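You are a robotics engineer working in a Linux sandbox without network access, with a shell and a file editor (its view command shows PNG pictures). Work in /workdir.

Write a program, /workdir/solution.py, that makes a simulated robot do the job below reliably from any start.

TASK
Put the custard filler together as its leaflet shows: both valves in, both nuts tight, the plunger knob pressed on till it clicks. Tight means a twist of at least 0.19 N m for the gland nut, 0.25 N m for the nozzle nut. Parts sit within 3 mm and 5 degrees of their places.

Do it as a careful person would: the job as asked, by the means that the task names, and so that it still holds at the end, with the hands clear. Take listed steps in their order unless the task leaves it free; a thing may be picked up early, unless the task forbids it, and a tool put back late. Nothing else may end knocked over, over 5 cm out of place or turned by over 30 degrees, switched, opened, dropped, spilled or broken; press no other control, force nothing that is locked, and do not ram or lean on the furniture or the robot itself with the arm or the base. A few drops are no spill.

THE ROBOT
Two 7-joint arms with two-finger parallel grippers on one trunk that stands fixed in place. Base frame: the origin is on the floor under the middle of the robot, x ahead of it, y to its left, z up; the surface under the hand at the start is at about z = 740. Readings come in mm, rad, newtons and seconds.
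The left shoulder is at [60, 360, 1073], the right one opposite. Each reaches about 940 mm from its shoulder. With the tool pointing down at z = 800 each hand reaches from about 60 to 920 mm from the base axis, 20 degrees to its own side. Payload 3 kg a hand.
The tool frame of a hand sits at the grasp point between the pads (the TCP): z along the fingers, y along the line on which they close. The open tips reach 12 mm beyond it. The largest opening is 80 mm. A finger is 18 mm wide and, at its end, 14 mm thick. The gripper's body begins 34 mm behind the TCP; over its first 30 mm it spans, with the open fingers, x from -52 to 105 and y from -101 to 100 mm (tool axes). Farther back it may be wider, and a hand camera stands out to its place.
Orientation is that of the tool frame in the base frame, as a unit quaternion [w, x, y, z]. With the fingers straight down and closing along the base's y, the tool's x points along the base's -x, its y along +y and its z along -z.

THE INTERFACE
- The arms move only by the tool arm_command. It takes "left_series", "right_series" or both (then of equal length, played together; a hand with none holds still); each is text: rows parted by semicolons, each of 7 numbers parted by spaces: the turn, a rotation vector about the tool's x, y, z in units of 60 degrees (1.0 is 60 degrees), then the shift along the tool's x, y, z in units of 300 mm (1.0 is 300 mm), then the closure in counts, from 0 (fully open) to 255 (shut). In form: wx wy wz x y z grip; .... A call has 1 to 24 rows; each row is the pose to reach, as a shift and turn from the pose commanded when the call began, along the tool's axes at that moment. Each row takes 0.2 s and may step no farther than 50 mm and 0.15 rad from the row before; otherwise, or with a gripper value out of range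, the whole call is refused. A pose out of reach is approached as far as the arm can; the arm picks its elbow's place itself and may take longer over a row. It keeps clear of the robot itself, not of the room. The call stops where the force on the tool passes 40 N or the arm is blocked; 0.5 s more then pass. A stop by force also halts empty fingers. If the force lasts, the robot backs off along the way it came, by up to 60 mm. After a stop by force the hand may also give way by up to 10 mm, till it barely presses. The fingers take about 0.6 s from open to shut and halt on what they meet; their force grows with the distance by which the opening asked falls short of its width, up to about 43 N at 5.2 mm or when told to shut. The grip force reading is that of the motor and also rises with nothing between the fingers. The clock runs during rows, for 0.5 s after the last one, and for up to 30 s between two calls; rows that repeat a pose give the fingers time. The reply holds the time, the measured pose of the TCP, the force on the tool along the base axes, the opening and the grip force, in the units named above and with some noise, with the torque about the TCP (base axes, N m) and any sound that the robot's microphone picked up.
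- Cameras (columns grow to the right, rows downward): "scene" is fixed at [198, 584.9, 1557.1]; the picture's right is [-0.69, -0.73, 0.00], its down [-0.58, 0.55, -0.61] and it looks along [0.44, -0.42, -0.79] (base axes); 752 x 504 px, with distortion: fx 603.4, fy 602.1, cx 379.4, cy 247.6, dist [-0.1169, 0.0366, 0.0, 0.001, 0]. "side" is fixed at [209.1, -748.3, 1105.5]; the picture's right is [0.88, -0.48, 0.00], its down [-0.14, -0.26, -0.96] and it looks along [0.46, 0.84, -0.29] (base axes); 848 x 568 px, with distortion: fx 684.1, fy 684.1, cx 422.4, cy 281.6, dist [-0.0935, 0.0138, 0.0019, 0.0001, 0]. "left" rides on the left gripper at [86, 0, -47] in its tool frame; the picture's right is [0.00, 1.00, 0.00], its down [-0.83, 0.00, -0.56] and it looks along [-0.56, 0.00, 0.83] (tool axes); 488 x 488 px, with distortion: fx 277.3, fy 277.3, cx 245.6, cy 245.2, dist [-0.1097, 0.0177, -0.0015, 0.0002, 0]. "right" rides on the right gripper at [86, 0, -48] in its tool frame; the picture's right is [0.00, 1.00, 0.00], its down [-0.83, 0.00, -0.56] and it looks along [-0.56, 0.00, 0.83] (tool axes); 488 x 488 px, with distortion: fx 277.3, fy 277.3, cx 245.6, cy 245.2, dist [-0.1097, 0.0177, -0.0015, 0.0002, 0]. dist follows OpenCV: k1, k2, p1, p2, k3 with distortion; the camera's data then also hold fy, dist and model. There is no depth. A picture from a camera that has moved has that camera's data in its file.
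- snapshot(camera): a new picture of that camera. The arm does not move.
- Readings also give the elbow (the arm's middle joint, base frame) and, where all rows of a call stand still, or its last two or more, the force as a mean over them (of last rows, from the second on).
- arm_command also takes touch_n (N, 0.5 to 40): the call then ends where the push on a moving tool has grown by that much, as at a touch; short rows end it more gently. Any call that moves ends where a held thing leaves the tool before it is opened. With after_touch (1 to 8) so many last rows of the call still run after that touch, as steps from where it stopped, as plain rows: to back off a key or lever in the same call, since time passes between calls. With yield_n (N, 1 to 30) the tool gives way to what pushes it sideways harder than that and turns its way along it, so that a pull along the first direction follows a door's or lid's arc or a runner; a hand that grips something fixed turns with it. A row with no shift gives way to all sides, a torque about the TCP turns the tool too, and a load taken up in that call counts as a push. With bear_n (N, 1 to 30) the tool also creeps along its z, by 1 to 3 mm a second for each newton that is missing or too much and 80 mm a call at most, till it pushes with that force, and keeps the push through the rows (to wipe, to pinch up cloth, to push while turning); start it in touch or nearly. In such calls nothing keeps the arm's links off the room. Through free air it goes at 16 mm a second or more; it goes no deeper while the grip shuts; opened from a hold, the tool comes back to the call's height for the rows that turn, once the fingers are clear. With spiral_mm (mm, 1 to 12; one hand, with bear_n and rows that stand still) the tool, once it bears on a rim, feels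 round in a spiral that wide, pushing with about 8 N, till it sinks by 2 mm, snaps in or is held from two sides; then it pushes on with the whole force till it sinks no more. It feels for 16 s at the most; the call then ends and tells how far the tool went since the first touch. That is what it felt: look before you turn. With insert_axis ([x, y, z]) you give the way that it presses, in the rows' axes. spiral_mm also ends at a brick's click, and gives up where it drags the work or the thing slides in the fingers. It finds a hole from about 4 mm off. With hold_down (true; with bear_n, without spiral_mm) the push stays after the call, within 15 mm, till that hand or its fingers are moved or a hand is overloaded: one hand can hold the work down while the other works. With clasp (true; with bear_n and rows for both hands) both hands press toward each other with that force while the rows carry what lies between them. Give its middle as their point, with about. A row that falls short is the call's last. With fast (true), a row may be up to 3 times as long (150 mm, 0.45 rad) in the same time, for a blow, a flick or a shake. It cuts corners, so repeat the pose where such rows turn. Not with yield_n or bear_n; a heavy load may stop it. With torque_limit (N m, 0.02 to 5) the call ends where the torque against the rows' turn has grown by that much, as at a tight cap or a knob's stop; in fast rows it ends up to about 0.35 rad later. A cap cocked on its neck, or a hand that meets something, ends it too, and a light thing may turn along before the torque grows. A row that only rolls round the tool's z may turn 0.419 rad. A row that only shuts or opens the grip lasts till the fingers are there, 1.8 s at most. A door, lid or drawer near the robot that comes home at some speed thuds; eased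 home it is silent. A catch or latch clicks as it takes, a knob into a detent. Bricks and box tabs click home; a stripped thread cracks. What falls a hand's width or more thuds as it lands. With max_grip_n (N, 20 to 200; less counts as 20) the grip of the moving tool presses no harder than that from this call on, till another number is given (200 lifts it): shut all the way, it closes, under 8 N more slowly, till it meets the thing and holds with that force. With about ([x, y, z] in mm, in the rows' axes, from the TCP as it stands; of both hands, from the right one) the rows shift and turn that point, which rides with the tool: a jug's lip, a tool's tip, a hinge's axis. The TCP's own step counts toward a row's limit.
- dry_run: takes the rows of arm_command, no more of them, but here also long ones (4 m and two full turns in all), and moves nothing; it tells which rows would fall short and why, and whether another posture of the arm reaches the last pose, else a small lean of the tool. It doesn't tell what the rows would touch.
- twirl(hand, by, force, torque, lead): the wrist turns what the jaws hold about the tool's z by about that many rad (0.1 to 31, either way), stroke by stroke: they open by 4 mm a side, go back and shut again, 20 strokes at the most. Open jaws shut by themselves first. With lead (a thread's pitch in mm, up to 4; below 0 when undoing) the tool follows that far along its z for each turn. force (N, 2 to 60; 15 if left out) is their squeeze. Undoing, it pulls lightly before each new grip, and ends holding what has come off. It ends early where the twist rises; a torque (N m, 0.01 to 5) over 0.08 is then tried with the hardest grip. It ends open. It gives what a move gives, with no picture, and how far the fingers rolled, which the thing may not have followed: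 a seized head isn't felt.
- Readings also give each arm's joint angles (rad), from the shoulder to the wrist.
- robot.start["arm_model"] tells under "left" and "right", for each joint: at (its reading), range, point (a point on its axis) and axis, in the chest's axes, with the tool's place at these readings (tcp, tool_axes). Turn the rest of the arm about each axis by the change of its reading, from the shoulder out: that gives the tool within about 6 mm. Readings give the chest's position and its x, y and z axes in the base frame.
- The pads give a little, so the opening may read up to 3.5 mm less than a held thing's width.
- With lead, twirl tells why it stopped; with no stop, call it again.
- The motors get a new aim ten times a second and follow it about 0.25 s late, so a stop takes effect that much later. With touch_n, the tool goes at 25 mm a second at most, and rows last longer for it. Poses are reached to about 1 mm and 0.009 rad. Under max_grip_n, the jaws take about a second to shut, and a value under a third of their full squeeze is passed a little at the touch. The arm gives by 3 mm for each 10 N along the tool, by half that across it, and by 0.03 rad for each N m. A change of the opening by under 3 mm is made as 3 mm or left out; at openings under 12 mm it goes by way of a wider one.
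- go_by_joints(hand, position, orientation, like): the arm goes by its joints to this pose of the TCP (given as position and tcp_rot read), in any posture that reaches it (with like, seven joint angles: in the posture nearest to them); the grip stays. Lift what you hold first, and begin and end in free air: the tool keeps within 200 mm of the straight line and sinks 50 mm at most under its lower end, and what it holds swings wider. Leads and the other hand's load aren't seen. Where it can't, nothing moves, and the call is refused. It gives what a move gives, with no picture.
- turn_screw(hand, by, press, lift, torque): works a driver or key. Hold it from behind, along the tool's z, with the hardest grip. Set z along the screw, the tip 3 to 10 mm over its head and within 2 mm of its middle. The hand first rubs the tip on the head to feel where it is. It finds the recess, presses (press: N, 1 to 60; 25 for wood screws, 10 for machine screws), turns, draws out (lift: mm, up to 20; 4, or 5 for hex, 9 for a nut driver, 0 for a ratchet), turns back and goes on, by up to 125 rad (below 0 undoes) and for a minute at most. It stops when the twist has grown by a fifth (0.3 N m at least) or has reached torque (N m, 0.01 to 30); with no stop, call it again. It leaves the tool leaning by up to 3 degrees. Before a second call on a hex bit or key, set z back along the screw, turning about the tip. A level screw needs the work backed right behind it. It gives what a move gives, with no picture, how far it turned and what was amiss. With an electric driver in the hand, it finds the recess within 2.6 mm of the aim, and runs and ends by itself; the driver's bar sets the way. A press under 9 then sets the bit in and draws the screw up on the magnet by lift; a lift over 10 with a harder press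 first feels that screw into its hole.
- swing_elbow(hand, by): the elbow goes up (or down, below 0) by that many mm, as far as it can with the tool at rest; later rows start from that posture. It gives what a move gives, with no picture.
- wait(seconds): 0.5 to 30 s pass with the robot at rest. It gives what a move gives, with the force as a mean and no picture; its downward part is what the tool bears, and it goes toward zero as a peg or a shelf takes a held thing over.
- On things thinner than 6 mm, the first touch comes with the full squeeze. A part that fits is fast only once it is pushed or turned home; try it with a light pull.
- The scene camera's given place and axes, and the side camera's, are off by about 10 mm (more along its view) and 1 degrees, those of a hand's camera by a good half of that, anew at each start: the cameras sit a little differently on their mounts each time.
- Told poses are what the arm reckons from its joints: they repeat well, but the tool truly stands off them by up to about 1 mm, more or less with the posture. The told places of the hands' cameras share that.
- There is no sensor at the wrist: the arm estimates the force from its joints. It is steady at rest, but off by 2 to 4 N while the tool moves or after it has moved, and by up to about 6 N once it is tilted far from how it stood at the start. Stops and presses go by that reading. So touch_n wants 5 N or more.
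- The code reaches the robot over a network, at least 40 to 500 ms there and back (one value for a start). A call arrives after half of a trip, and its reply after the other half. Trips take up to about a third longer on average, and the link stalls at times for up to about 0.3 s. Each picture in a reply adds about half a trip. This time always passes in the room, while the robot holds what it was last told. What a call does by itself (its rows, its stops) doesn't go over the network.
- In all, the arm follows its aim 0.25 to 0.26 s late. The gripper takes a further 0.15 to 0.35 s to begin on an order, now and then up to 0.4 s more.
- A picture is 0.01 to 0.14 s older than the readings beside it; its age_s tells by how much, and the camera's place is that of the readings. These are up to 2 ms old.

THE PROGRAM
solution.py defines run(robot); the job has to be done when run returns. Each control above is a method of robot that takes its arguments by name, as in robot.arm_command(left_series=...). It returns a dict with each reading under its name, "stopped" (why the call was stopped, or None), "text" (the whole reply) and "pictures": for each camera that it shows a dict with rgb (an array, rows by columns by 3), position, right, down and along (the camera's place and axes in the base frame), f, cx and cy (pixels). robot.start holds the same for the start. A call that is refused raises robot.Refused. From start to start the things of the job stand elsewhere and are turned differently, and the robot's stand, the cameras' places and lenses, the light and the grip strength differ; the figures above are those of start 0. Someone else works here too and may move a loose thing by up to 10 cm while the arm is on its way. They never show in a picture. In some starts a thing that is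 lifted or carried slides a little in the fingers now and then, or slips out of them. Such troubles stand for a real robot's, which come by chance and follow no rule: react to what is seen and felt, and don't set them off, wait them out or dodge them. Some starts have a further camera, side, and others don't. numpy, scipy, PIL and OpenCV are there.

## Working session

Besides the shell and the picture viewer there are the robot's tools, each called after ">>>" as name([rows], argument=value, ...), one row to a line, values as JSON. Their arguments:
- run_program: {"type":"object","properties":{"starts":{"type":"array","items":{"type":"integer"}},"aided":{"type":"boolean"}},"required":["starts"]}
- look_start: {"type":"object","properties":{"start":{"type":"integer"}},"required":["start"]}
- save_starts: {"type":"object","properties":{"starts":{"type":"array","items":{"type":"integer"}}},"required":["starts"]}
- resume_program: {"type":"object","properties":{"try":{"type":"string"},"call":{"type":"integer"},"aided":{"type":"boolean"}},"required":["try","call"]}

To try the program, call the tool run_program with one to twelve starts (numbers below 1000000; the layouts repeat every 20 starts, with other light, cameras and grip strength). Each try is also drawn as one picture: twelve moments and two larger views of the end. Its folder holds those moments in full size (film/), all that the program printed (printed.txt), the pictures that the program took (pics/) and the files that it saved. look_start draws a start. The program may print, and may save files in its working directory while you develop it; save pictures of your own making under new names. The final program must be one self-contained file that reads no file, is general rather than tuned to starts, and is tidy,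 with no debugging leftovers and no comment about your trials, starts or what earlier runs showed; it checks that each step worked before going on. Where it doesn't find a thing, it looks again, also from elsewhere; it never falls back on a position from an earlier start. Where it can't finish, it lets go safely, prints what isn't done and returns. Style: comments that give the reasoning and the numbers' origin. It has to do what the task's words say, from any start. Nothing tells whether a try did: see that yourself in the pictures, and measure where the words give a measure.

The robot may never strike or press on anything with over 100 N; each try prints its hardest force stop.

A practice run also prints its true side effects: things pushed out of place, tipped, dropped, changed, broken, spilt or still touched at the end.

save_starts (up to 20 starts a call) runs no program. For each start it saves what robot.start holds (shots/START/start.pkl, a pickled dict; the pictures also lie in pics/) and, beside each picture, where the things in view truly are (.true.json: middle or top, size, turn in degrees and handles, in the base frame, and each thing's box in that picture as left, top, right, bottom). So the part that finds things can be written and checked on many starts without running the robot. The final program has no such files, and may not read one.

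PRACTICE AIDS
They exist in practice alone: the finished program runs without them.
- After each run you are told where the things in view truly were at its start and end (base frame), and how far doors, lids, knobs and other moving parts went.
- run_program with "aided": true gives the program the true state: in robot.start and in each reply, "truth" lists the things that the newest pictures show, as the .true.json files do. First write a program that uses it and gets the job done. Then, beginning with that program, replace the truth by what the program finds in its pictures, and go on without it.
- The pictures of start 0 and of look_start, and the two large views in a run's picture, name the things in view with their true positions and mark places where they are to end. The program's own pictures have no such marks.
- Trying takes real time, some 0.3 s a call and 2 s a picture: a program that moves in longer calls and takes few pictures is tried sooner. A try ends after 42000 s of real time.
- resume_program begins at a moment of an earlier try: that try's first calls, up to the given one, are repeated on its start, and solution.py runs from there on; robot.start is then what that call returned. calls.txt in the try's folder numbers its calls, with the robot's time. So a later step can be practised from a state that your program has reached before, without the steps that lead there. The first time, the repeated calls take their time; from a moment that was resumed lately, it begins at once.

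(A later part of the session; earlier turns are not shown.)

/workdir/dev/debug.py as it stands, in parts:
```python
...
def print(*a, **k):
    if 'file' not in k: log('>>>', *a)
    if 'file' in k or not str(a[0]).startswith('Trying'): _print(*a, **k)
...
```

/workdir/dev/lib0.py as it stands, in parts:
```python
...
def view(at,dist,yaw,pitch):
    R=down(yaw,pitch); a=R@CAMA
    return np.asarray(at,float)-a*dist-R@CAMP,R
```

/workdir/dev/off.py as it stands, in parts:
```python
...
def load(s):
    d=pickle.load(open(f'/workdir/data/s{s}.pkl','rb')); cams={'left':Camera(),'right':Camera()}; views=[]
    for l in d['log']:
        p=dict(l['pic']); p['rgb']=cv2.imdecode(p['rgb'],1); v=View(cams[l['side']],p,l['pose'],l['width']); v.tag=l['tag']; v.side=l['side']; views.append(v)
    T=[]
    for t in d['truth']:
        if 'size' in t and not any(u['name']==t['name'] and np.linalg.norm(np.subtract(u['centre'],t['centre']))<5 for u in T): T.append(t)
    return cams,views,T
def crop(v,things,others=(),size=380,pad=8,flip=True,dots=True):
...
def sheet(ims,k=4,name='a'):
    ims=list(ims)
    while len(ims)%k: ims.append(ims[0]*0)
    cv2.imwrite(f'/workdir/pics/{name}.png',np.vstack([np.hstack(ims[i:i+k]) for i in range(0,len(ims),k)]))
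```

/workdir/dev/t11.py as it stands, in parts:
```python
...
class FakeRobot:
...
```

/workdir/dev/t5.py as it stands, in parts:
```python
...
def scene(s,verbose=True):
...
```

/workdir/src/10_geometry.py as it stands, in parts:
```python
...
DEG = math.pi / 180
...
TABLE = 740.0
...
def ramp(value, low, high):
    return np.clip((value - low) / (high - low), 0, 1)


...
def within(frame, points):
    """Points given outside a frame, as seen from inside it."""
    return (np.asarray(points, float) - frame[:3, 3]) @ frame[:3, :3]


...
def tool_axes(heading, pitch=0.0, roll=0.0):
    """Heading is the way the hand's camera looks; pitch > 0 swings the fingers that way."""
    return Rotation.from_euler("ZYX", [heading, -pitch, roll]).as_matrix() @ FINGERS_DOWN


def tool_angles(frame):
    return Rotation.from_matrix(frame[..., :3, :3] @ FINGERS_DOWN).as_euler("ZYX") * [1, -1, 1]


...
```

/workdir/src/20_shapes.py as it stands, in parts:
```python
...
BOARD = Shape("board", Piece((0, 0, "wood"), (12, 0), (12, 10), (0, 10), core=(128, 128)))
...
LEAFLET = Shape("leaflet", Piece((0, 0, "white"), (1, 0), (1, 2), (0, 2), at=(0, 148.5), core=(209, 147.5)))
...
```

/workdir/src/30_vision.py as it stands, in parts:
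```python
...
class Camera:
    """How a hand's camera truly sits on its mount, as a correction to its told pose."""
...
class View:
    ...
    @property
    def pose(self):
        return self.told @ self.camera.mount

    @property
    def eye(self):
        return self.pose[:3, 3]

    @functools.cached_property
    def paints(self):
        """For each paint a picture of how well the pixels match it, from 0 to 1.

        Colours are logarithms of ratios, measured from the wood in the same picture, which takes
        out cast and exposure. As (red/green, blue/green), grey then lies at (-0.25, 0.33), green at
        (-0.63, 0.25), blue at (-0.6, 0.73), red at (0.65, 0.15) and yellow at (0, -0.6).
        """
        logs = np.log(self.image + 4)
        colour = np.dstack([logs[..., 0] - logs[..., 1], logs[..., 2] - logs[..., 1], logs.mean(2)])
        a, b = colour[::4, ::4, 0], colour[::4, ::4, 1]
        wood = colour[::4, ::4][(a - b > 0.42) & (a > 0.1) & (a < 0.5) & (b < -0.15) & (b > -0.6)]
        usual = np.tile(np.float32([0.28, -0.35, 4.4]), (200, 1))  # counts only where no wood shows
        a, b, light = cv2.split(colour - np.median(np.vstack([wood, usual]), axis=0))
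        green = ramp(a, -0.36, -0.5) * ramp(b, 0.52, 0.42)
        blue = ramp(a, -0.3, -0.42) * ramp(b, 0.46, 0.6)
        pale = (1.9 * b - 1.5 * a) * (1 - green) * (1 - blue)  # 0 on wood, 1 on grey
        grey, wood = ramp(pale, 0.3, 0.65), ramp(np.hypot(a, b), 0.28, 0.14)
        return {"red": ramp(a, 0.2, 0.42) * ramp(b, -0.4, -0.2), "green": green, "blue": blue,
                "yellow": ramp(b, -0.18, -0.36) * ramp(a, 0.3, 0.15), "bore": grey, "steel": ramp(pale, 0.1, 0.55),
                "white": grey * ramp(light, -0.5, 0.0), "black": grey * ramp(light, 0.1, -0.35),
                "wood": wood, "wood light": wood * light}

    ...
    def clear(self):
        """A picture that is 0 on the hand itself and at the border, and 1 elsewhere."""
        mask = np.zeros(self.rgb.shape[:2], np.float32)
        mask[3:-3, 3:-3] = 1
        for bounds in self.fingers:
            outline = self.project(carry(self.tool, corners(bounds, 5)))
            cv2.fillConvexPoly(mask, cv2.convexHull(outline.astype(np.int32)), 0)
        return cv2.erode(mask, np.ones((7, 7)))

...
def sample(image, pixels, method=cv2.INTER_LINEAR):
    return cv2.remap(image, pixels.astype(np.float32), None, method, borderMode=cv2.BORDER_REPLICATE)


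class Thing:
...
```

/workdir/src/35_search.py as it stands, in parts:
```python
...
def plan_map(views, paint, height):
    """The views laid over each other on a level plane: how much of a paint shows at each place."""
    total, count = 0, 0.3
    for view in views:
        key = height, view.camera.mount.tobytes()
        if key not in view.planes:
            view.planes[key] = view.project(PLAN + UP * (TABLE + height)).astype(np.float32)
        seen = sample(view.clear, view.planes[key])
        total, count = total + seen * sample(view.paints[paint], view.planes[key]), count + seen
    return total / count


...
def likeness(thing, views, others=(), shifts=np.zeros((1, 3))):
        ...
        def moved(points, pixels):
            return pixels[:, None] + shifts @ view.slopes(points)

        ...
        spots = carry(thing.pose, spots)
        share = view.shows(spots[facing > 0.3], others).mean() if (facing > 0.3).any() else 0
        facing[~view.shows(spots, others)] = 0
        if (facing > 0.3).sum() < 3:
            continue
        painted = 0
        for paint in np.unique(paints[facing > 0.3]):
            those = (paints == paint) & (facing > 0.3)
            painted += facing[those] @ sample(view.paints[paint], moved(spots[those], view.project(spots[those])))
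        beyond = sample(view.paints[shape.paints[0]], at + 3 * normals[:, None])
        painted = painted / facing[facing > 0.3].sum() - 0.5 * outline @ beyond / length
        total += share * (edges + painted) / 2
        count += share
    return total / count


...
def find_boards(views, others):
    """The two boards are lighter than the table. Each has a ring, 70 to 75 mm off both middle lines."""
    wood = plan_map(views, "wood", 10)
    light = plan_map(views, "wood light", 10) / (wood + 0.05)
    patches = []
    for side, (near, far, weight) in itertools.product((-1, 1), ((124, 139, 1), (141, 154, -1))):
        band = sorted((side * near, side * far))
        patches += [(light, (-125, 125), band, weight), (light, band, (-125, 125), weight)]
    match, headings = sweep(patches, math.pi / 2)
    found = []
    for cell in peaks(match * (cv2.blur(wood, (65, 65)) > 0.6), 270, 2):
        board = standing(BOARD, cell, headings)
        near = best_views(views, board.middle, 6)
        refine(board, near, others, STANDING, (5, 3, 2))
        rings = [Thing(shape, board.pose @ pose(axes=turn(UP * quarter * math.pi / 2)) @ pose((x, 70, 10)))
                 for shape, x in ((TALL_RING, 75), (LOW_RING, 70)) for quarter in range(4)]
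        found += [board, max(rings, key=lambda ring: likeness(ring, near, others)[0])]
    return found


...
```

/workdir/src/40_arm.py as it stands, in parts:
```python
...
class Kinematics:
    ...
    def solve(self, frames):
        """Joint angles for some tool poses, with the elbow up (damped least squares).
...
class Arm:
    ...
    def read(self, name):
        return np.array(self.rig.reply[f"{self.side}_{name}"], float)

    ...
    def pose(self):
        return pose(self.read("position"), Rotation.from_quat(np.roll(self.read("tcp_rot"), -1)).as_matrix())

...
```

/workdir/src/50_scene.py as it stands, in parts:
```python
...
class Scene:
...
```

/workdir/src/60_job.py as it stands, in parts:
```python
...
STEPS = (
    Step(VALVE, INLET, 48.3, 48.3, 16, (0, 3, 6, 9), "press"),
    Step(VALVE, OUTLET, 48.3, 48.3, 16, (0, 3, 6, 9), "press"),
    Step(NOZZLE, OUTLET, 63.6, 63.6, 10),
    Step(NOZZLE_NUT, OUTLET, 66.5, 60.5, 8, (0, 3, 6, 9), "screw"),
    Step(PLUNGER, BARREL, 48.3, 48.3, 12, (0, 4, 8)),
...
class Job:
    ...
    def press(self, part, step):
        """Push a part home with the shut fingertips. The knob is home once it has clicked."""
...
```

```bash
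cd /workdir && export OPENBLAS_NUM_THREADS=1; python - <<'EOF'
p='src/30_vision.py'; s=open(p).read()
a=s.index('        return {"red": ramp'); b=s.index("    @functools.cached_property\n    def grain")
s=s[:a]+'''        paints = {"red": ramp(a, 0.2, 0.42) * ramp(b, -0.4, -0.2), "green": green, "blue": blue,
                  "yellow": ramp(b, -0.18, -0.36) * ramp(a, 0.3, 0.15), "steel": ramp(pale, 0.1, 0.55),
                  "white": grey * ramp(light, -0.5, 0.0), "black": grey * ramp(light, 0.1, -0.35), "bore": grey,
                  "wood": wood, "light wood": wood * ramp(light, -1, 1)}
        return {name: np.uint8(255 * picture + 0.5) for name, picture in paints.items()}

    def paint(self, name, pixels):
        return sample(self.paints[name], pixels) / np.float32(255)

'''+s[b:]
s=s.replace('For each paint a picture of how well the pixels match it, from 0 to 1.','For each paint a picture of how well the pixels match it.')
s=s.replace("mask = np.zeros(self.rgb.shape[:2], np.float32)","mask = np.zeros(self.rgb.shape[:2], np.uint8)")
open(p,'w').write(s)
p='src/35_search.py'; s=open(p).read()
s=s.replace("(TABLE + height)).astype(np.float32)","(TABLE + height)).astype(np.float16)")
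s=s.replace("seen * sample(view.paints[paint], view.planes[key]), count + seen","seen * view.paint(paint, view.planes[key]), count + seen")
s=s.replace("total, count = 0, 0.3\n    for view in views:\n        key","total, count = 0, np.float32(0.3)\n    for view in views:\n        key")
s=s.replace("sample(view.paints[paint], moved(","view.paint(paint, moved(")
s=s.replace("sample(view.paints[shape.paints[0]], at + 3","view.paint(shape.paints[0], at + 3")
s=s.replace('''light = plan_map(views, "wood light", 10) / (wood + 0.05)''','''light = (2 * plan_map(views, "light wood", 10) - wood) / (wood + 0.05)''')
open(p,'w').write(s)
EOF
grep -n "paints\[" src/3*.py | grep view; python dev/t15.py 104 | cut -c1-100;  grep -v "follow #\|load #" runs/024_start217/log.txt | cut -c1-150
```

```text
src/35_search.py:103:        beyond = view.paint(shape.paints[0], at + 3 * normals[:, None])
src/35_search.py:144:    layers = [plan_map(views, shape.paints[0], level + 7) for level in levels]
import 87 MB cpu 0
load 165 MB cpu 1
scene 375 MB cpu 8
parts 375 MB cpu 27
18 {'red': (dtype('uint8'), 232), 'green': (dtype('uint8'), 232), 'blue': (dtype('uint8'), 232), 'ye
 113.8 stock cpu 83 base 0.82 lid 0.87 knob 0.84 nozzle nut 0.85 collar 0.85 valve 0.78 valve 0.75 hopper 0.80 gland nut 0.71 plunger 0.67 nozzle 0.60
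 113.8 PICK valve call 94 left lean 0 cost 3.9 at [550.2 -29.2 757.6] tilt 1 tool [-27.7   0.7  -0.4] grip [ 0.   0.  37.6]
 167.2   gripped width 10.8 force 26.4
 167.2 INSERT  call 106
 221.0   bear 20.1:2 20.1:8 19.9:12 19.6:13 18.6:13 17.4:14 17.0:14 15.3:14 15.0:14 13.7:14 13.4:14 11.9:14 11.4:15 10.6:15 9.8:15 9.0:14 7.9:14 6.7:1
 221.0    short 0.4 drop 0
 221.0   let go: foot [-81.4   2.1  48.7] F [ 3.5 -2.6  0.8]
 225.2    seen 23 valve share 0.81 match 0.39
 225.2 PRESS valve call 144
 247.0    call 159 left row 5: the force on the tool passed its limit at 40 N (the readings are from after the stop)  [660.6  58.8 836.1] F [-1.2  1.2
 249.0   bear 5.1:1 5.1:6 5.0:12 5.0:18 5.0:24 5.0:25 5.1:28 5.2:2
 249.0    pressed 1.1 []
 251.5 PICK valve call 160 right lean 0 cost 3.9 at [ 624.4 -267.4  767.4] tilt 0 tool [15.2  0.3 -0.3] grip [ 0.   0.  37.6]
 289.3   gripped width 10.9 force 27.1
 289.3 INSERT  call 177
 314.1   bear 3.4:6 2.1:11 2.1:15 2.1:15 2.1:17 2.1:1
 314.1    short -0.9 drop 0
 314.1   let go: foot [81.8  0.6 47.4] F [1.2 1.  1.2]
 317.8    seen 29 valve share 0.75 match 0.48
 317.8 PRESS valve call 195
 335.8   bear 3.4:6 3.4:13 3.4:19 3.4:25 3.4:29 3.5:1
 335.8    pressed -0.6 []
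 338.2 PICK nozzle call 207 right lean 0 cost 1.1 at [ 590.4 -329.2  790.5] tilt 0 tool [ 1.8 -0.1 -0.3] grip [ 0.   0.  70.7]
 356.6   gripped width 6.0 force 26.7
 356.6 INSERT  call 220
 377.2   bear 9.4:2 9.4:8 9.5:10 9.2:1
 377.2    short 6.5 drop 0
 379.0 >>> Trying again: the nozzle stopped 6 mm short.
 379.0 INSERT  call 235
 398.9   bear 9.6:1 9.6:7 9.6:9 9.5:10 9.5:2
 398.9    short 6.5 drop 0
 400.5 >>> Trying again: the nozzle stopped 7 mm short.
 400.5 INSERT  call 250
 421.6   bear 9.5:0 9.5:6 9.5:8 9.5:10 9.5:0
 421.6    short 6.5 drop 0
 423.1 >>> Trying again: the nozzle stopped 7 mm short.
 423.1 INSERT  call 266
 442.2   bear 9.3:2 9.3:6 9.3:10 9.3:2
 442.2    short 6.3 drop 0
 443.8 >>> Trying again: the nozzle stopped 6 mm short.
 443.8 INSERT  call 281
 463.8   bear 3.9:7 3.9:9 3.9:11 4.3:0
 463.8    short 0.9 drop 0
 463.8   let go: foot [82.5  0.1 64.9] F [-1.  -0.7  0.3]
 467.7    seen 43 nozzle share 1.00 match 0.32
 467.7 PICK nozzle nut call 298 right lean -40 cost 5.2 at [ 645.3 -415.4  759.6] tilt 0 tool [ 13.9 -39.6  -0. ] grip [ 1.3  0.  19.5]
 490.9   gripped width 46.6 force 26.6
 490.9 INSERT  call 310
 524.2   bear 53.4:3 24.0:2 4.1:3 4.1:7 4.1:9 4.1:2
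 524.2    short 1.1 drop 0
 524.2   let go: foot [81.7 -0.3 67.6] F [-0.8 -1.1  2.4]
 528.1    seen 48 nozzle nut share 0.93 match 0.59
 528.1 SCREW nozzle nut call 329
 550.4    stroke 80 80  46.9 [2.  1.4 3.3] -0.06
 563.4    stroke 160 80  47.1 [ 0.2 -1.2  1. ] 0.13
 576.9    stroke 240 80  47.4 [3.5 3.9 4. ] -0.06
 590.5    stroke 320 80  46.8 [0.1 0.  0.4] -0.09
 603.8    stroke 400 80  47.3 [-1.8 -2.6  0.2] 0.05
 611.5 SCREW nozzle nut call 367
 631.3    stroke 480 80  47.0 [-1.1  1.1  2. ] 0.04
 644.6    stroke 560 80  47.2 [5.7 1.3 1.3] -0.06
 658.3    stroke 641 80  47.1 [2.2 1.3 5.4] 0.17
 670.5    stroke 721 80  47.3 [2.9 0.1 5.5] 0.07
 684.0    stroke 801 80  46.9 [ 0.8 -0.2  0.2] -0.12
 691.8 SCREW nozzle nut call 404
 711.8    stroke 881 80  47.2 [5.  2.6 3.8] 0.08
 725.7    stroke 961 80  47.4 [ 2.  -0.2  2. ] 0.0
 739.2    stroke 1041 80  46.8 [2.7 0.9 5.3] -0.11
 754.2    stroke 1084 43 stop 47.3 [2.7 1.4 0.8] -0.11
 761.6    stroke 1088 4 stop 47.1 [ 0.2 -0.2  0.8] -0.18
 766.0 PICK plunger call 439 left lean 0 cost 1.2 at [557.  186.2 800.4] tilt 0 tool [-18.8  -0.1  -0.1] grip [ 0.   0.  93.7]
 795.8   gripped width 11.4 force 27.2
 795.8 INSERT  call 453
 828.5   bear 42.3:2 12.7:1 2.6:6 2.6:9 2.6:11 2.8:12 2.8:3
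 828.5    short -0.2 drop 0
 828.5   let go: foot [-0.1  0.4 48.1] F [ 0.3 -0.1  2.9]
 832.6    seen 56 plunger share 0.55 match 0.45
 832.6 PICK gland nut call 473 left lean 0 cost 3.3 at [491.8 339.  758.5] tilt 1 tool [-16.2   0.6   0. ] grip [ 0.   0.  17.6]
 855.9   gripped width 47.2 force 27.1
 855.9 INSERT  call 485
 882.8   bear 19.2:2 2.7:3 2.7:5 2.7:7 2.7:3
 882.8    short -0.3 drop 0
 882.8   let go: foot [  0.3  -0.1 107.1] F [-1.2 -0.2  2.9]
 886.8    seen 61 gland nut share 0.84 match 0.59
 886.8 SCREW gland nut call 503
 906.4    stroke 136 136  47.1 [-1.8 -0.6  4.4] -0.26
 924.2    stroke 272 136  47.0 [-2.8 -0.7  3.1] -0.12
 940.7    stroke 408 136  47.0 [-0.7  0.9  4.7] -0.09
 950.4 SCREW gland nut call 528
 966.5    stroke 544 136  46.8 [-0.5 -0.8  4.9] -0.07
 983.4    stroke 680 136  47.1 [-1.3  0.2  4.5] -0.18
 999.5    stroke 817 137  46.6 [-3.5  0.3  2.1] -0.11
1009.4 SCREW gland nut call 550
1027.0    stroke 953 136  47.2 [ 0.  -2.7  2.5] -0.11
1049.4    stroke 1082 129 stop 46.8 [-1.7  0.3  1.7] -0.01
1060.2    stroke 1082 0 stop 47.1 [-1.4 -0.1  1.2] -0.28
1064.8 PICK collar call 571 right lean 0 cost 3.9 at [ 752.4 -207.7  758.5] tilt 2 tool [-1.7  1.  -1.7] grip [ 3.   0.  18.5]
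1102.8   gripped width 24.1 force 26.9
1102.8 INSERT  call 588
1126.1   bear 7.8:2 3.1:7 3.1:2
1126.1    short 0.1 drop 0
1126.1   let go: foot [ -0.4   0.3 118.6] F [-0.6 -0.6  2.4]
1130.2    seen 69 collar share 0.66 match 0.52
1130.2 PICK knob call 604 right lean 0 cost 1.6 at [ 707.2 -329.1  767.3] tilt 1 tool [19.1  0.5  0.3] grip [ 0.  0. 26.]
1152.8   gripped width 42.6 force 26.9
1152.8 INSERT  call 616
1176.2   bear 4.0:8 3.9:8 3.9:10 4.0:2
1176.2    short 0.9 drop 0
1176.2   let go: foot [ -0.1   0.1 135.7] F [-1.1 -0.9  1.8]
1180.3    seen 74 knob share 1.00 match 0.66
1180.3 PRESS knob call 633
1201.1    call 647 right  ['heard: snap'] [659.4 -19.9 919.1] F [-3.1 -1.  18.4] w 0.0
1204.6   bear 5.5:1 5.5:5 5.1:11 4.1:15 3.9:18 4.4:3
1204.6    pressed -0.1 ['heard: snap']
1207.2 PICK hopper call 649 left lean 0 cost 1.2 at [661.4 323.1 816.3] tilt 0 tool [2.7 0.1 0. ] grip [  0.    0.  125.7]
1235.1   gripped width 58.0 force 27.1
1235.1 INSERT  call 663
1269.2   bear 10.1:2 4.0:7 4.0:13 4.0:16 4.0:17 4.0:19 4.0:3
1269.2    short 1.0 drop 0
1269.2   let go: foot [-83.2   0.5  50.7] F [-0.1 -1.7  3.2]
1273.2    seen 80 hopper share 1.00 match 0.61
1273.2 PICK lid call 684 right lean 0 cost 2.2 at [473.6 210.4 764.1] tilt 2 tool [43.5  1.6 -0.9] grip [ 0.   0.  26.4]
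1308.8   gripped width 19.0 force 27.1
1308.8 INSERT  call 700
1331.7   bear 3.2:7 3.2:12 3.2:15 3.2:16 3.3:1
1331.7    short 0.2 drop 0
1331.7   let go: foot [-81.8  -0.5 174.8] F [-0.3  0.1  1.1]
1335.7    seen 85 lid share 1.00 match 0.68
1344.8 end cpu 120
```

```bash
cd /workdir && awk '$1>338 && $1<470' runs/024_start217/log.txt | cut -c1-150; echo; grep -v "follow #\|load #\|stroke" runs/024_start204/log.txt | grep "bear\|short\|>>>\|call .* row\|pressed\|seen" | cut -c1-150; echo;  grep -v "follow #\|load #\|stroke" runs/024_start216/log.txt | cut -c1-190 | awk '!/Trying/||n++<4' | grep -v "^ *9[0-9][0-9].. PICK" | head -70
```

```text
 338.2 PICK nozzle call 207 right lean 0 cost 1.1 at [ 590.4 -329.2  790.5] tilt 0 tool [ 1.8 -0.1 -0.3] grip [ 0.   0.  70.7]
 344.8   follow #31 nozzle moved [ 0.1  0.1 -0. ] share 1.00 match 0.50 err [ 0.5 -0.1  1.5] tilt 0.3/0
 348.2   follow #32 nozzle moved [ 0.3 -0.2 -0. ] share 1.00 match 0.47 err [ 0.7 -0.3  1.5] tilt 0.3/0
 356.6   gripped width 6.0 force 26.7
 356.6 INSERT  call 220
 361.4   follow #33 base moved [-0.1 -0.3 -0. ] share 0.89 match 0.63 err [ 0.4 -0.6  1.3] tilt 0.1/0
 361.4   load #33 moved [0.6 0.  1.5] turn 0.2 match 0.56 err [ 0.2 -0.7  0.1] tilt 0.2/0
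 364.4   follow #34 base moved [ 0.2  0.2 -0. ] share 0.85 match 0.61 err [ 0.5 -0.4  1.3] tilt 0.1/0
 364.4   load #34 moved [-0.8 -0.  -1.6] turn 3.4 match 0.53 err [0.4 0.1 1.8] tilt 3.6/0
 377.2   bear 9.4:2 9.4:8 9.5:10 9.2:1
 377.2    short 6.5 drop 0
 379.0 >>> Trying again: the nozzle stopped 6 mm short.
 379.0 INSERT  call 235
 382.0   follow #35 base moved [-0.2 -0.1 -0. ] share 0.91 match 0.64 err [ 0.3 -0.5  1.2] tilt 0.1/0
 382.0   load #35 moved [0.1 0.2 0. ] turn 0.1 match 0.49 err [ 0.7 -0.8  1.2] tilt 0.3/3
 385.2   follow #36 base moved [ 0.7  0.1 -0. ] share 0.93 match 0.62 err [ 1.  -0.4  1.2] tilt 0.1/0
 385.2   load #36 moved [-0.1 -0.1 -0. ] turn -0.1 match 0.46 err [0.9 0.2 1.8] tilt 0.2/3
 398.9   bear 9.6:1 9.6:7 9.6:9 9.5:10 9.5:2
 398.9    short 6.5 drop 0
 400.5 >>> Trying again: the nozzle stopped 7 mm short.
 400.5 INSERT  call 250
 403.6   follow #37 base moved [-0.6 -0.5 -0. ] share 0.91 match 0.63 err [ 0.5 -0.9  1.2] tilt 0.1/0
 403.6   load #37 moved [ 0.3 -0.   0. ] turn 0.2 match 0.50 err [ 1.2 -0.3  1.9] tilt 0.2/3
 406.9   follow #38 base moved [ 0.2  0.5 -0. ] share 0.93 match 0.62 err [ 0.7 -0.3  1.2] tilt 0.1/0
 406.9   load #38 moved [-0.   0.1 -0. ] turn -0.0 match 0.47 err [ 0.9 -0.4  1.3] tilt 0.2/3
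 421.6   bear 9.5:0 9.5:6 9.5:8 9.5:10 9.5:0
 421.6    short 6.5 drop 0
 423.1 >>> Trying again: the nozzle stopped 7 mm short.
 423.1 INSERT  call 266
 426.2   follow #39 base moved [-0.4 -0.3 -0. ] share 0.92 match 0.64 err [ 0.2 -0.6  1.2] tilt 0.1/0
 426.2   load #39 moved [0.1 0.1 0. ] turn 0.1 match 0.51 err [ 0.9 -0.5  1.1] tilt 0.1/4
 429.3   follow #40 base moved [ 0.3  0.2 -0. ] share 0.93 match 0.62 err [ 0.6 -0.4  1.2] tilt 0.1/0
 429.3   load #40 moved [ 0.1 -0.1  0. ] turn 0.1 match 0.46 err [ 1.2 -0.2  1.3] tilt 0.2/4
 442.2   bear 9.3:2 9.3:6 9.3:10 9.3:2
 442.2    short 6.3 drop 0
 443.8 >>> Trying again: the nozzle stopped 6 mm short.
 443.8 INSERT  call 281
 446.9   follow #41 base moved [-0.3 -0.1 -0. ] share 0.92 match 0.64 err [ 0.3 -0.5  1.1] tilt 0.1/0
 446.9   load #41 moved [1.  0.1 0.6] turn -3.7 match 0.53 err [-0.7 -1.   1.1] tilt 3.6/3
 450.1   follow #42 base moved [ 0.3  0.2 -0. ] share 0.86 match 0.62 err [ 0.6 -0.4  1.1] tilt 0.1/0
 450.1   load #42 moved [-0.2 -0.1 -0.1] turn -0.1 match 0.47 err [ 0.3 -0.1  0.7] tilt 0.4/0
 463.8   bear 3.9:7 3.9:9 3.9:11 4.3:0
 463.8    short 0.9 drop 0
 463.8   let go: foot [82.5  0.1 64.9] F [-1.  -0.7  0.3]
 467.7    seen 43 nozzle share 1.00 match 0.32
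 467.7 PICK nozzle nut call 298 right lean -40 cost 5.2 at [ 645.3 -415.4  759.6] tilt 0 tool [ 13.9 -39.6  -0. ] grip [ 1.3  0.  19.5]

 240.3   bear 20.2:-0 20.2:6 19.7:10 18.2:12 17.0:12 15.8:12 14.4:11 13.6:12 12.8:12 11.9:12 11.0:13 10.2:12 9.2:12 8.3:12 7.6:12 5.8:13 5.6:13 4.6:11
 240.3    short 0.8 drop 0
 244.5    seen 23 valve share 0.79 match 0.40
 270.8   bear 5.5:0 5.4:6 5.3:12 5.2:17 5.2:24 5.2:26 5.2:28 5.5:2
 270.8    pressed 1.2 []
 344.4   bear 2.8:3 2.8:9 2.8:14 2.8:15 2.8:15 2.7:17 2.8:2
 344.4    short -0.3 drop 0
 348.4    seen 29 valve share 0.78 match 0.53
 372.5   bear 4.0:7 4.1:14 4.0:20 4.0:27 3.9:29 3.9:31 3.9:2
 372.5    pressed -0.1 []
 419.2   bear 3.6:2 3.5:6 3.5:10 3.5:3
 419.2    short 0.5 drop 0
 423.3    seen 35 nozzle share 1.00 match 0.35
 479.4   bear 51.9:0 22.3:1 3.7:8 3.7:1
 479.4    short 0.7 drop 0
 483.9    seen 40 nozzle nut share 0.91 match 0.62
 796.3   bear 42.4:1 13.3:0 3.0:6 3.0:10 3.0:11 3.0:13 2.9:2
 796.3    short 0.0 drop 0
 800.3    seen 48 plunger share 0.42 match 0.44
 863.2   bear 18.3:0 2.6:7 2.7:7 2.7:1
 863.2    short -0.3 drop 0
 867.3    seen 53 gland nut share 0.86 match 0.60
1118.3   bear 7.3:3 3.2:8 3.2:8 3.1:9 3.2:2
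1118.3    short 0.1 drop 0
1122.8    seen 61 collar share 0.65 match 0.59
1177.4   bear 3.5:8 3.4:10 3.4:10 3.3:12 3.7:2
1177.4    short 0.3 drop 0
1181.8    seen 66 knob share 1.00 match 0.62
1211.6   bear 5.8:2 5.7:7 5.4:13 4.3:16 4.1:21 3.8:28 4.5:4
1211.6    pressed -0.2 ['heard: snap']
1283.4   bear 9.8:-1 3.5:5 3.5:11 3.5:17 3.5:17 3.5:18 3.4:1
1283.4    short 0.5 drop 0
1287.7    seen 72 hopper share 1.00 match 0.66
1343.5   bear 3.5:2 3.4:6 3.4:11 3.4:13 3.3:15 3.3:16 3.1:1
1343.5    short 0.3 drop 0
1347.6    seen 77 lid share 1.00 match 0.71

 110.2 stock cpu 97 base 0.82 lid 0.82 knob 0.84 nozzle nut 0.88 collar 0.81 valve 0.80 valve 0.76 hopper 0.75 gland nut 0.77 plunger 0.74 nozzle 0.55
 110.2 PICK valve call 92 right lean 0 cost 4.6 at [ 720.8 -319.8  767.3] tilt 0 tool [-28.5   0.1  -0.2] grip [ 0.   0.  37.6]
 179.3   gripped width 11.0 force 28.8
 179.3 INSERT  call 111
 206.0   bear 3.5:2 3.5:7 3.5:12 3.5:13 3.6:16 3.7:2
 206.0    short 0.6 drop 0
 206.0   let go: foot [-82.6  -0.1  49. ] F [0.  1.9 1.9]
 209.9    seen 23 valve share 0.77 match 0.48
 209.9 PRESS valve call 130
 241.2   bear 4.0:3 3.8:7 3.9:11 4.3:16 4.2:20 4.3:25 4.3:27 4.3:28 4.2:2
 241.2    pressed 0.3 []
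 243.7 PICK valve call 149 left lean 0 cost 3.9 at [673.7 217.1 766.9] tilt 1 tool [-10.4  -0.1  -0.5] grip [ 0.   0.  37.6]
 285.9   gripped width 10.8 force 29.6
 285.9 INSERT  call 168
 328.0   bear 19.0:-1 19.0:4 18.9:10 16.4:11 14.8:12 12.8:12 11.4:12 9.6:12 8.4:12 6.2:13 4.6:13 2.8:12 2.3:14 2.2:16 2.2:18 2.2:-0
 328.0    short -0.8 drop 0
 328.0   let go: foot [80.9  0.2 47.5] F [ 4.2 -1.4 -0.4]
 332.2    seen 29 valve share 0.74 match 0.43
 332.2 PRESS valve call 197
 356.5   bear 3.7:1 3.7:7 3.6:13 3.6:19 3.5:25 3.5:27 3.5:27 3.7:2
 356.5    pressed -0.5 []
 358.8 PICK nozzle call 213 right lean 0 cost 1.1 at [ 794.9 -298.5  789. ] tilt 1 tool [0.  0.6 0.2] grip [ 0.   0.  70.7]
 391.3   gripped width 5.9 force 41.4
 391.3 INSERT  call 229
 416.1   bear 3.2:2 3.2:7 3.2:9 3.2:11 3.2:2
 416.1    short 0.2 drop 0
 416.1   let go: foot [82.4 -0.2 63.8] F [1.3 2.1 2.3]
 419.8    seen 35 nozzle share 1.00 match 0.43
 419.8 PICK nozzle nut call 247 right lean -40 cost 5.4 at [ 744.8 -414.6  758.9] tilt 0 tool [-80.  -40.1   0. ] grip [ 1.3  0.  19.5]
 445.4   gripped width 46.6 force 29.6
 445.4 INSERT  call 259
 456.1 >>> Trying again: the nozzle nut is not held as planned.
 456.1 INSERT  call 266
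 486.6   bear 52.5:4 22.7:3 3.8:3 3.8:7 3.7:9 3.8:3
 486.6    short 0.7 drop 0
 486.6   let go: foot [82.  -0.7 67.3] F [-0.3  0.9  2.6]
 490.5    seen 41 nozzle nut share 0.98 match 0.59
 490.5 SCREW nozzle nut call 285
 567.7 SCREW nozzle nut call 317
 639.9 SCREW nozzle nut call 349
 706.7 PICK plunger call 380 right lean -66 cost 6.5 at [562.1  99.6 750.5] tilt 95 tool [80.5 29.5  0. ] grip [ 7.8  0.  44. ]
 720.6    call 387 right row 23: touch  [563.4 106.  803.7] F [2.1 2.1 2. ] w 27.5
 726.8 >>> Trying again: the hand touched something on its way down.
 726.8 PICK plunger call 387 right lean -66 cost 6.6 at [562.2 100.  750.5] tilt 96 tool [80.6 29.5  0. ] grip [ 7.8  0.  44. ]
 740.8    call 394 right row 2: touch  [562.4 105.3 803. ] F [3.2 2.6 2.7] w 27.5
 742.2 >>> Trying again: the hand touched something on its way down.
 742.2 PICK plunger call 394 right lean -66 cost 6.7 at [562.3  99.7 750.5] tilt 96 tool [80.7 29.5  0. ] grip [ 7.8  0.  44. ]
 749.8    call 400 right row 23: touch  [563.4 103.4 809.8] F [1.1 2.2 1.8] w 27.5
 756.1 >>> Trying again: the hand touched something on its way down.
 756.1 PICK plunger call 400 right lean -66 cost 7.2 at [562.6  99.6 750.5] tilt 96 tool [80.7 29.5  0. ] grip [ 7.8  0.  44. ]
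 764.0    call 406 right row 23: touch  [563.8 105.6 805. ] F [2.6 4.  0.9] w 27.5
 770.1 PICK plunger call 406 right lean -66 cost 6.8 at [562.3  99.9 750.5] tilt 96 tool [80.7 29.5  0. ] grip [ 7.8  0.  44. ]
 777.9    call 412 right row 23: touch  [562.8 105.3 806.9] F [ 2.3  1.1 -0.3] w 27.5
 784.1 PICK plunger call 412 right lean -66 cost 6.9 at [562.3  99.9 750.5] tilt 96 tool [80.7 29.5  0. ] grip [ 7.8  0.  44. ]
 798.0    call 419 right row 2: touch  [564.4 106.2 800.6] F [2.2 2.1 0.1] w 27.5
 799.6 PICK plunger call 419 right lean -66 cost 7.0 at [562.4  99.8 750.5] tilt 96 tool [80.7 29.5  0. ] grip [ 7.8  0.  44. ]
 814.5    call 428 right row 4: touch  [564.8 108.  794.7] F [0.8 2.1 1.1] w 27.5
 816.5 PICK plunger call 428 right lean -66 cost 7.1 at [562.5 100.1 750.4] tilt 95 tool [80.8 29.2  0. ] grip [ 7.8  0.  44. ]
 831.9    call 437 right row 4: touch  [564.  109.4 792.8] F [0.5 1.6 0.7] w 27.5
 834.0 PICK plunger call 437 right lean -74 cost 7.1 at [562.5  99.8 750.4] tilt 95 tool [80.7 21.1  0. ] grip [ 7.9  0.  48. ]
 849.6    call 446 right row 6: touch  [563.3 101.9 773.8] F [1.5 3.7 3. ] w 27.5
 852.1 PICK plunger call 446 right lean -66 cost 7.0 at [562.4 100.1 750.4] tilt 95 tool [80.7 29.1  0. ] grip [ 7.8  0.  44. ]
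 860.6    call 452 right row 23: touch  [563.5 104.3 807.3] F [2.5 2.1 2.5] w 27.5
 866.8 PICK plunger call 452 right lean -66 cost 7.0 at [562.5 100.1 750.4] tilt 95 tool [80.7 29.1  0. ] grip [ 7.8  0.  44. ]
 874.6    call 458 right row 23: touch  [562.8 105.6 805.3] F [1.1 1.3 0.5] w 27.5
 880.6 PICK plunger call 458 right lean -66 cost 6.8 at [562.4 100.5 750.4] tilt 95 tool [80.7 29.1  0. ] grip [ 7.8  0.  44. ]
 895.0    call 467 right row 4: touch  [564.6 108.8 794.2] F [1.  1.4 1.3] w 27.5
 897.0 PICK plunger call 467 right lean -66 cost 7.1 at [562.5 100.1 750.4] tilt 95 tool [80.7 29.1  0. ] grip [ 7.8  0.  44. ]
 910.6    call 474 right row 2: touch  [564.5 105.7 800.3] F [0.5 3.5 2.2] w 27.5
 919.4    call 480 right row 23: touch  [563.  104.3 807.6] F [0.6 2.3 2.1] w 27.5
```

```bash
cd /workdir && export OPENBLAS_NUM_THREADS=1; awk '$1<315.0' runs/024_start201/log.txt | head -42 | cut -c1-330 | grep -v "follow #\|load #"; cat > dev/rv.py <<'EOF'
# draw recorded views: rv.py RUN shot shot ... (load or all things overlaid)
exec(open('/workdir/dev/off.py').read())
def record(run):
    return pickle.load(open(f'/workdir/runs/{run}/views.pkl','rb'))
def view_of(r):
    cam=Camera(); cam.mount=r['mount']
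    v=View(cam,dict(right=r['told'][:3,0],down=r['told'][:3,1],along=r['told'][:3,2],position=r['told'][:3,3],f=r['focal'][0],fy=r['focal'][1],cx=r['centre'][0],cy=r['centre'][1],dist=r['lens'],rgb=cv2.imdecode(r['png'],1)),r['tool'],r['width'])
    things=[]
    for k,f,lost in r['things']: t=Thing(globals()[k],f); t.lost=lost; things.append(t)
    return v,things
if __name__=='__main__':
    R=record(sys.argv[1]); ims=[]
    for n in map(int,sys.argv[2:]):
        r=R[n-1]; v,things=view_of(r); show=[things[r['load']]] if r['load'] else [t for t in things if not t.lost and t.shape not in (BOARD,LEAFLET)]
        ims+=[crop(v,show,things,dots=False),crop(v,show,things)]
    sheet(ims,4)
EOF
python dev/rv.py 024_start217 33 34 35 42
```

```text
 114.9 stock cpu 92 base 0.81 lid 0.84 knob 0.83 nozzle nut 0.85 collar 0.78 valve 0.77 valve 0.60 hopper 0.75 gland nut 0.65 plunger 0.79 nozzle 0.55
 114.9 PICK valve call 95 left lean 0 cost 4.1 at [736.2 431.  767.1] tilt 1 tool [46.   0.5 -0.3] grip [ 0.   0.  37.6]
 169.0   gripped width 10.7 force 28.0
 169.0 INSERT  call 107
 218.6   bear 19.4:1 19.4:6 19.3:11 19.0:13 18.5:13 18.0:14 17.8:13 16.8:14 16.3:14 16.3:14 15.8:14 15.3:14 14.8:14 14.3:14 13.8:14 13.1:14 12.3:14 12.3:14 11.7:14 11.7:1
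 218.6    short 8.7 drop 0
 218.6   let go: foot [-80.4  -0.4  57. ] F [ 4.1 -1.1  0.8]
 222.9    seen 23 valve share 0.82 match 0.29
 222.9 PRESS valve call 140
 251.1   bear 5.0:0 4.6:5 4.5:10 4.0:15 4.0:20 4.0:26 4.0:30 4.0:32 4.0:34 4.2:0
 251.1    pressed -0.0 []
 253.5 PICK valve call 158 right lean 30 cost 6.4 at [ 759.6 -311.6  767.9] tilt 0 tool [-10.8  29.9  -0.2] grip [ 2.   0.  37.3]
 289.6   gripped width 10.9 force 27.5
 289.6 INSERT  call 175
 311.1   bear 1.5:2 -2.3:2 -2.3:1
 311.1    short -2.3 drop 3
 311.1   let go: foot [81.7 -0.3 49. ] F [ 0.2 -0.2  0.7]
 314.9    seen 29 valve share 0.58 match 0.39
 314.9 PRESS valve call 191
 314.9 >>> Trying again: right hand would fall short: row 6, 7, 8, 9, 10, 11, 12, 13, 14, 15, 16, 17, 18, 19, 20, 21, 22 (row 6: the arm is stretched; short by 1.0 mm and 0.105 rad; no clear posture reaches the last pose from here).
 314.9 PRESS valve call 192
 314.9 >>> Trying again: right hand would fall short: row 6, 7, 8, 9, 10, 11, 12, 13, 14, 15, 16, 17, 18, 19, 20, 21, 22 (row 6: the arm is stretched; short by 1.0 mm and 0.105 rad; no clear posture reaches the last pose from here).
 314.9 PRESS valve call 193
 314.9 >>> Trying again: right hand would fall short: row 6, 7, 8, 9, 10, 11, 12, 13, 14, 15, 16, 17, 18, 19, 20, 21, 22 (row 6: the arm is stretched; short by 1.0 mm and 0.105 rad; no clear posture reaches the last pose from here).
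 314.9 PRESS valve call 194
 314.9 >>> Trying again: right hand would fall short: row 6, 7, 8, 9, 10, 11, 12, 13, 14, 15, 16, 17, 18, 19, 20, 21, 22 (row 6: the arm is stretched; short by 1.0 mm and 0.105 rad; no clear posture reaches the last pose from here).
 314.9 PRESS valve call 195
 314.9 >>> Trying again: right hand would fall short: row 6, 7, 8, 9, 10, 11, 12, 13, 14, 15, 16, 17, 18, 19, 20, 21, 22 (row 6: the arm is stretched; short by 1.0 mm and 0.105 rad; no clear posture reaches the last pose from here).
 314.9 PRESS valve call 196
```

View /workdir/pics/a.png

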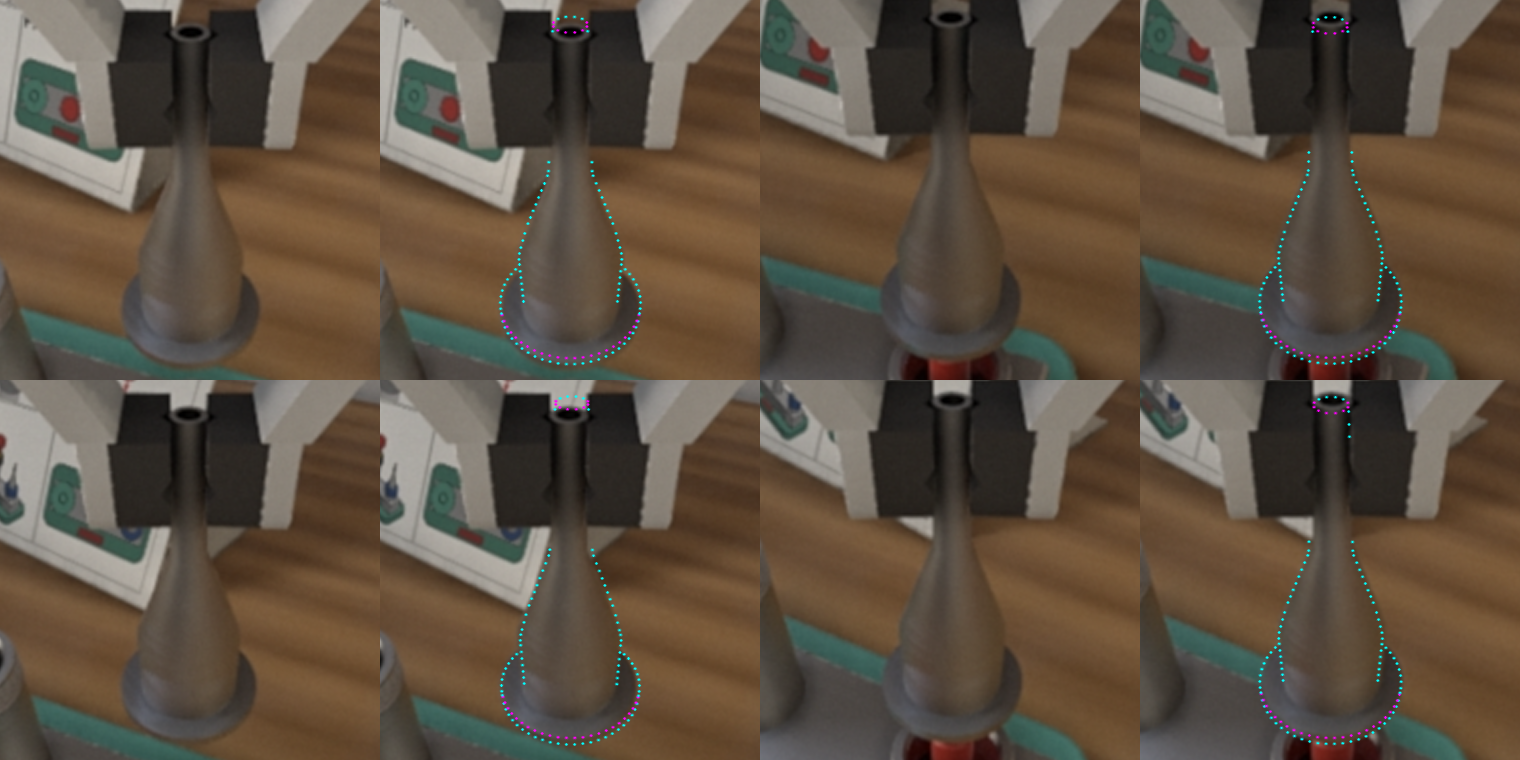

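```bash
cd /workdir && export OPENBLAS_NUM_THREADS=1; cat > dev/oj.py <<'EOF'
# offline job at a recorded shot
exec(open('/workdir/dev/rv.py').read().split("if __name__")[0]); exec(open('/workdir/dev/t11.py').read().split("if __name__")[0].split("\n",2)[2])
def job_at(run,shot):
    R=record(run); r=R[shot-1]; job=Job(FakeRobot(104)); d=pickle.load(open(f'/workdir/runs/{run}/scene.pkl','rb'))
    v,things=view_of(r); sc=job.scene=Scene.__new__(Scene)
    sc.base, sc.furniture, sc.parts = things[0], things[1:6], things[6:]; sc.leaflet = sc.furniture[0]
    for k in ('top', 'covered', 'cloth', 'area'): setattr(sc, k, d[k])
    sc.mounted = [p for p in sc.parts if np.abs(within(sc.base.pose, p.pose[:3, 3])[1]) < 5 and np.abs(within(sc.base.pose, p.pose[:3, 3])[0]) < 90 and p.pose[2,3]>780]
    for arm in job.arms:
        f=r['tool'] if arm.side==r['side'] else pose((470,540*arm.sign,1070),tool_axes(0)); arm.parked=arm.side!=r['side']
        job.rig.reply.update({arm.side+'_position':f[:3,3],arm.side+'_tcp_rot':np.roll(Rotation.from_matrix(f[:3,:3]).as_quat(),1),arm.side+'_width':r['width'],arm.side+'_joint angles':arm.kinematics.solve(f[None])[0][0]}); arm.aim=f
    return job,v,r
EOF
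cat > dev/t16.py <<'EOF'
exec(open('/workdir/dev/oj.py').read())
job,v,r=job_at('024_start201',29)
def sweep_(arm,path):
    j,s=arm.kinematics.solve(np.array(path))
    for f,jj,ss in list(zip(path,j,s))[::2]: print(f[:3,3],tool_angles(f)/DEG,jj,ss)
    raise SystemExit
Arm.sweep=sweep_
part=[p for p in job.scene.mounted if p.pose[0,3]>800][0]
job.press(part,STEPS[1])
EOF
python dev/t16.py
```

```text
[841.61   6.13 882.8 ] [34.88 27.16  0.05] [ 0.4   1.08  0.05  1.01  0.09  0.58 -0.26] 0.3305360574499881
[841.62   6.19 882.8 ] [45.75 23.48  0.05] [ 0.39  1.15  0.06  0.86  0.14  0.76 -0.48] 0.7736469194063526
[841.64   6.25 882.8 ] [56.63 19.8   0.05] [ 0.37  1.23  0.08  0.8   0.14  0.96 -0.66] inf
[841.66   6.31 882.8 ] [67.5  16.11  0.05] [ 0.38  1.36  0.09  0.8   0.12  1.17 -0.82] inf
[841.67   6.38 882.8 ] [78.38 12.43  0.05] [ 0.37  1.23  0.09  0.8   0.1   1.23 -1.  ] inf
[841.69   6.44 882.8 ] [89.25  8.75  0.05] [ 0.4   1.46  0.07  0.8   0.06  1.45 -1.16] inf
[841.7   6.5 882.8] [100.13   5.07   0.05] [ 0.42  1.46  0.04  0.8   0.03  1.6  -1.32] inf
[841.72   6.56 882.8 ] [111.     1.38   0.05] [ 0.43  1.47  0.01  0.8   0.01  1.66 -1.5 ] inf
[841.74   6.62 882.8 ] [121.88  -2.3    0.05] [ 0.45  1.47 -0.02  0.8  -0.01  1.65 -1.68] inf
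[841.75   6.68 882.8 ] [132.76  -5.98   0.05] [ 0.46  1.46 -0.05  0.8  -0.04  1.58 -1.86] inf
[841.77   6.74 882.8 ] [143.63  -9.66   0.05] [ 0.52  1.09 -0.08  1.05 -0.08  1.12 -2.  ] inf
[841.78   6.8  882.8 ] [154.51 -13.35   0.05] [ 0.5   1.35 -0.09  0.8  -0.1   1.27 -2.19] inf
[841.8    6.86 882.8 ] [165.38 -17.03   0.05] [ 0.5   1.34 -0.09  0.8  -0.12  1.13 -2.36] inf
[841.82   6.93 882.8 ] [176.26 -20.71   0.05] [ 0.5   1.21 -0.08  0.8  -0.14  0.92 -2.52] inf
[841.83   6.99 882.8 ] [-172.87  -24.39    0.05] [ 0.49  1.13 -0.06  0.9  -0.13  0.72 -2.71] 0.6418253867591545
[841.85   7.05 882.8 ] [-161.99  -28.08    0.06] [ 0.47  1.08 -0.04  1.03 -0.07  0.55 -2.95] 0.2847069457396269
```

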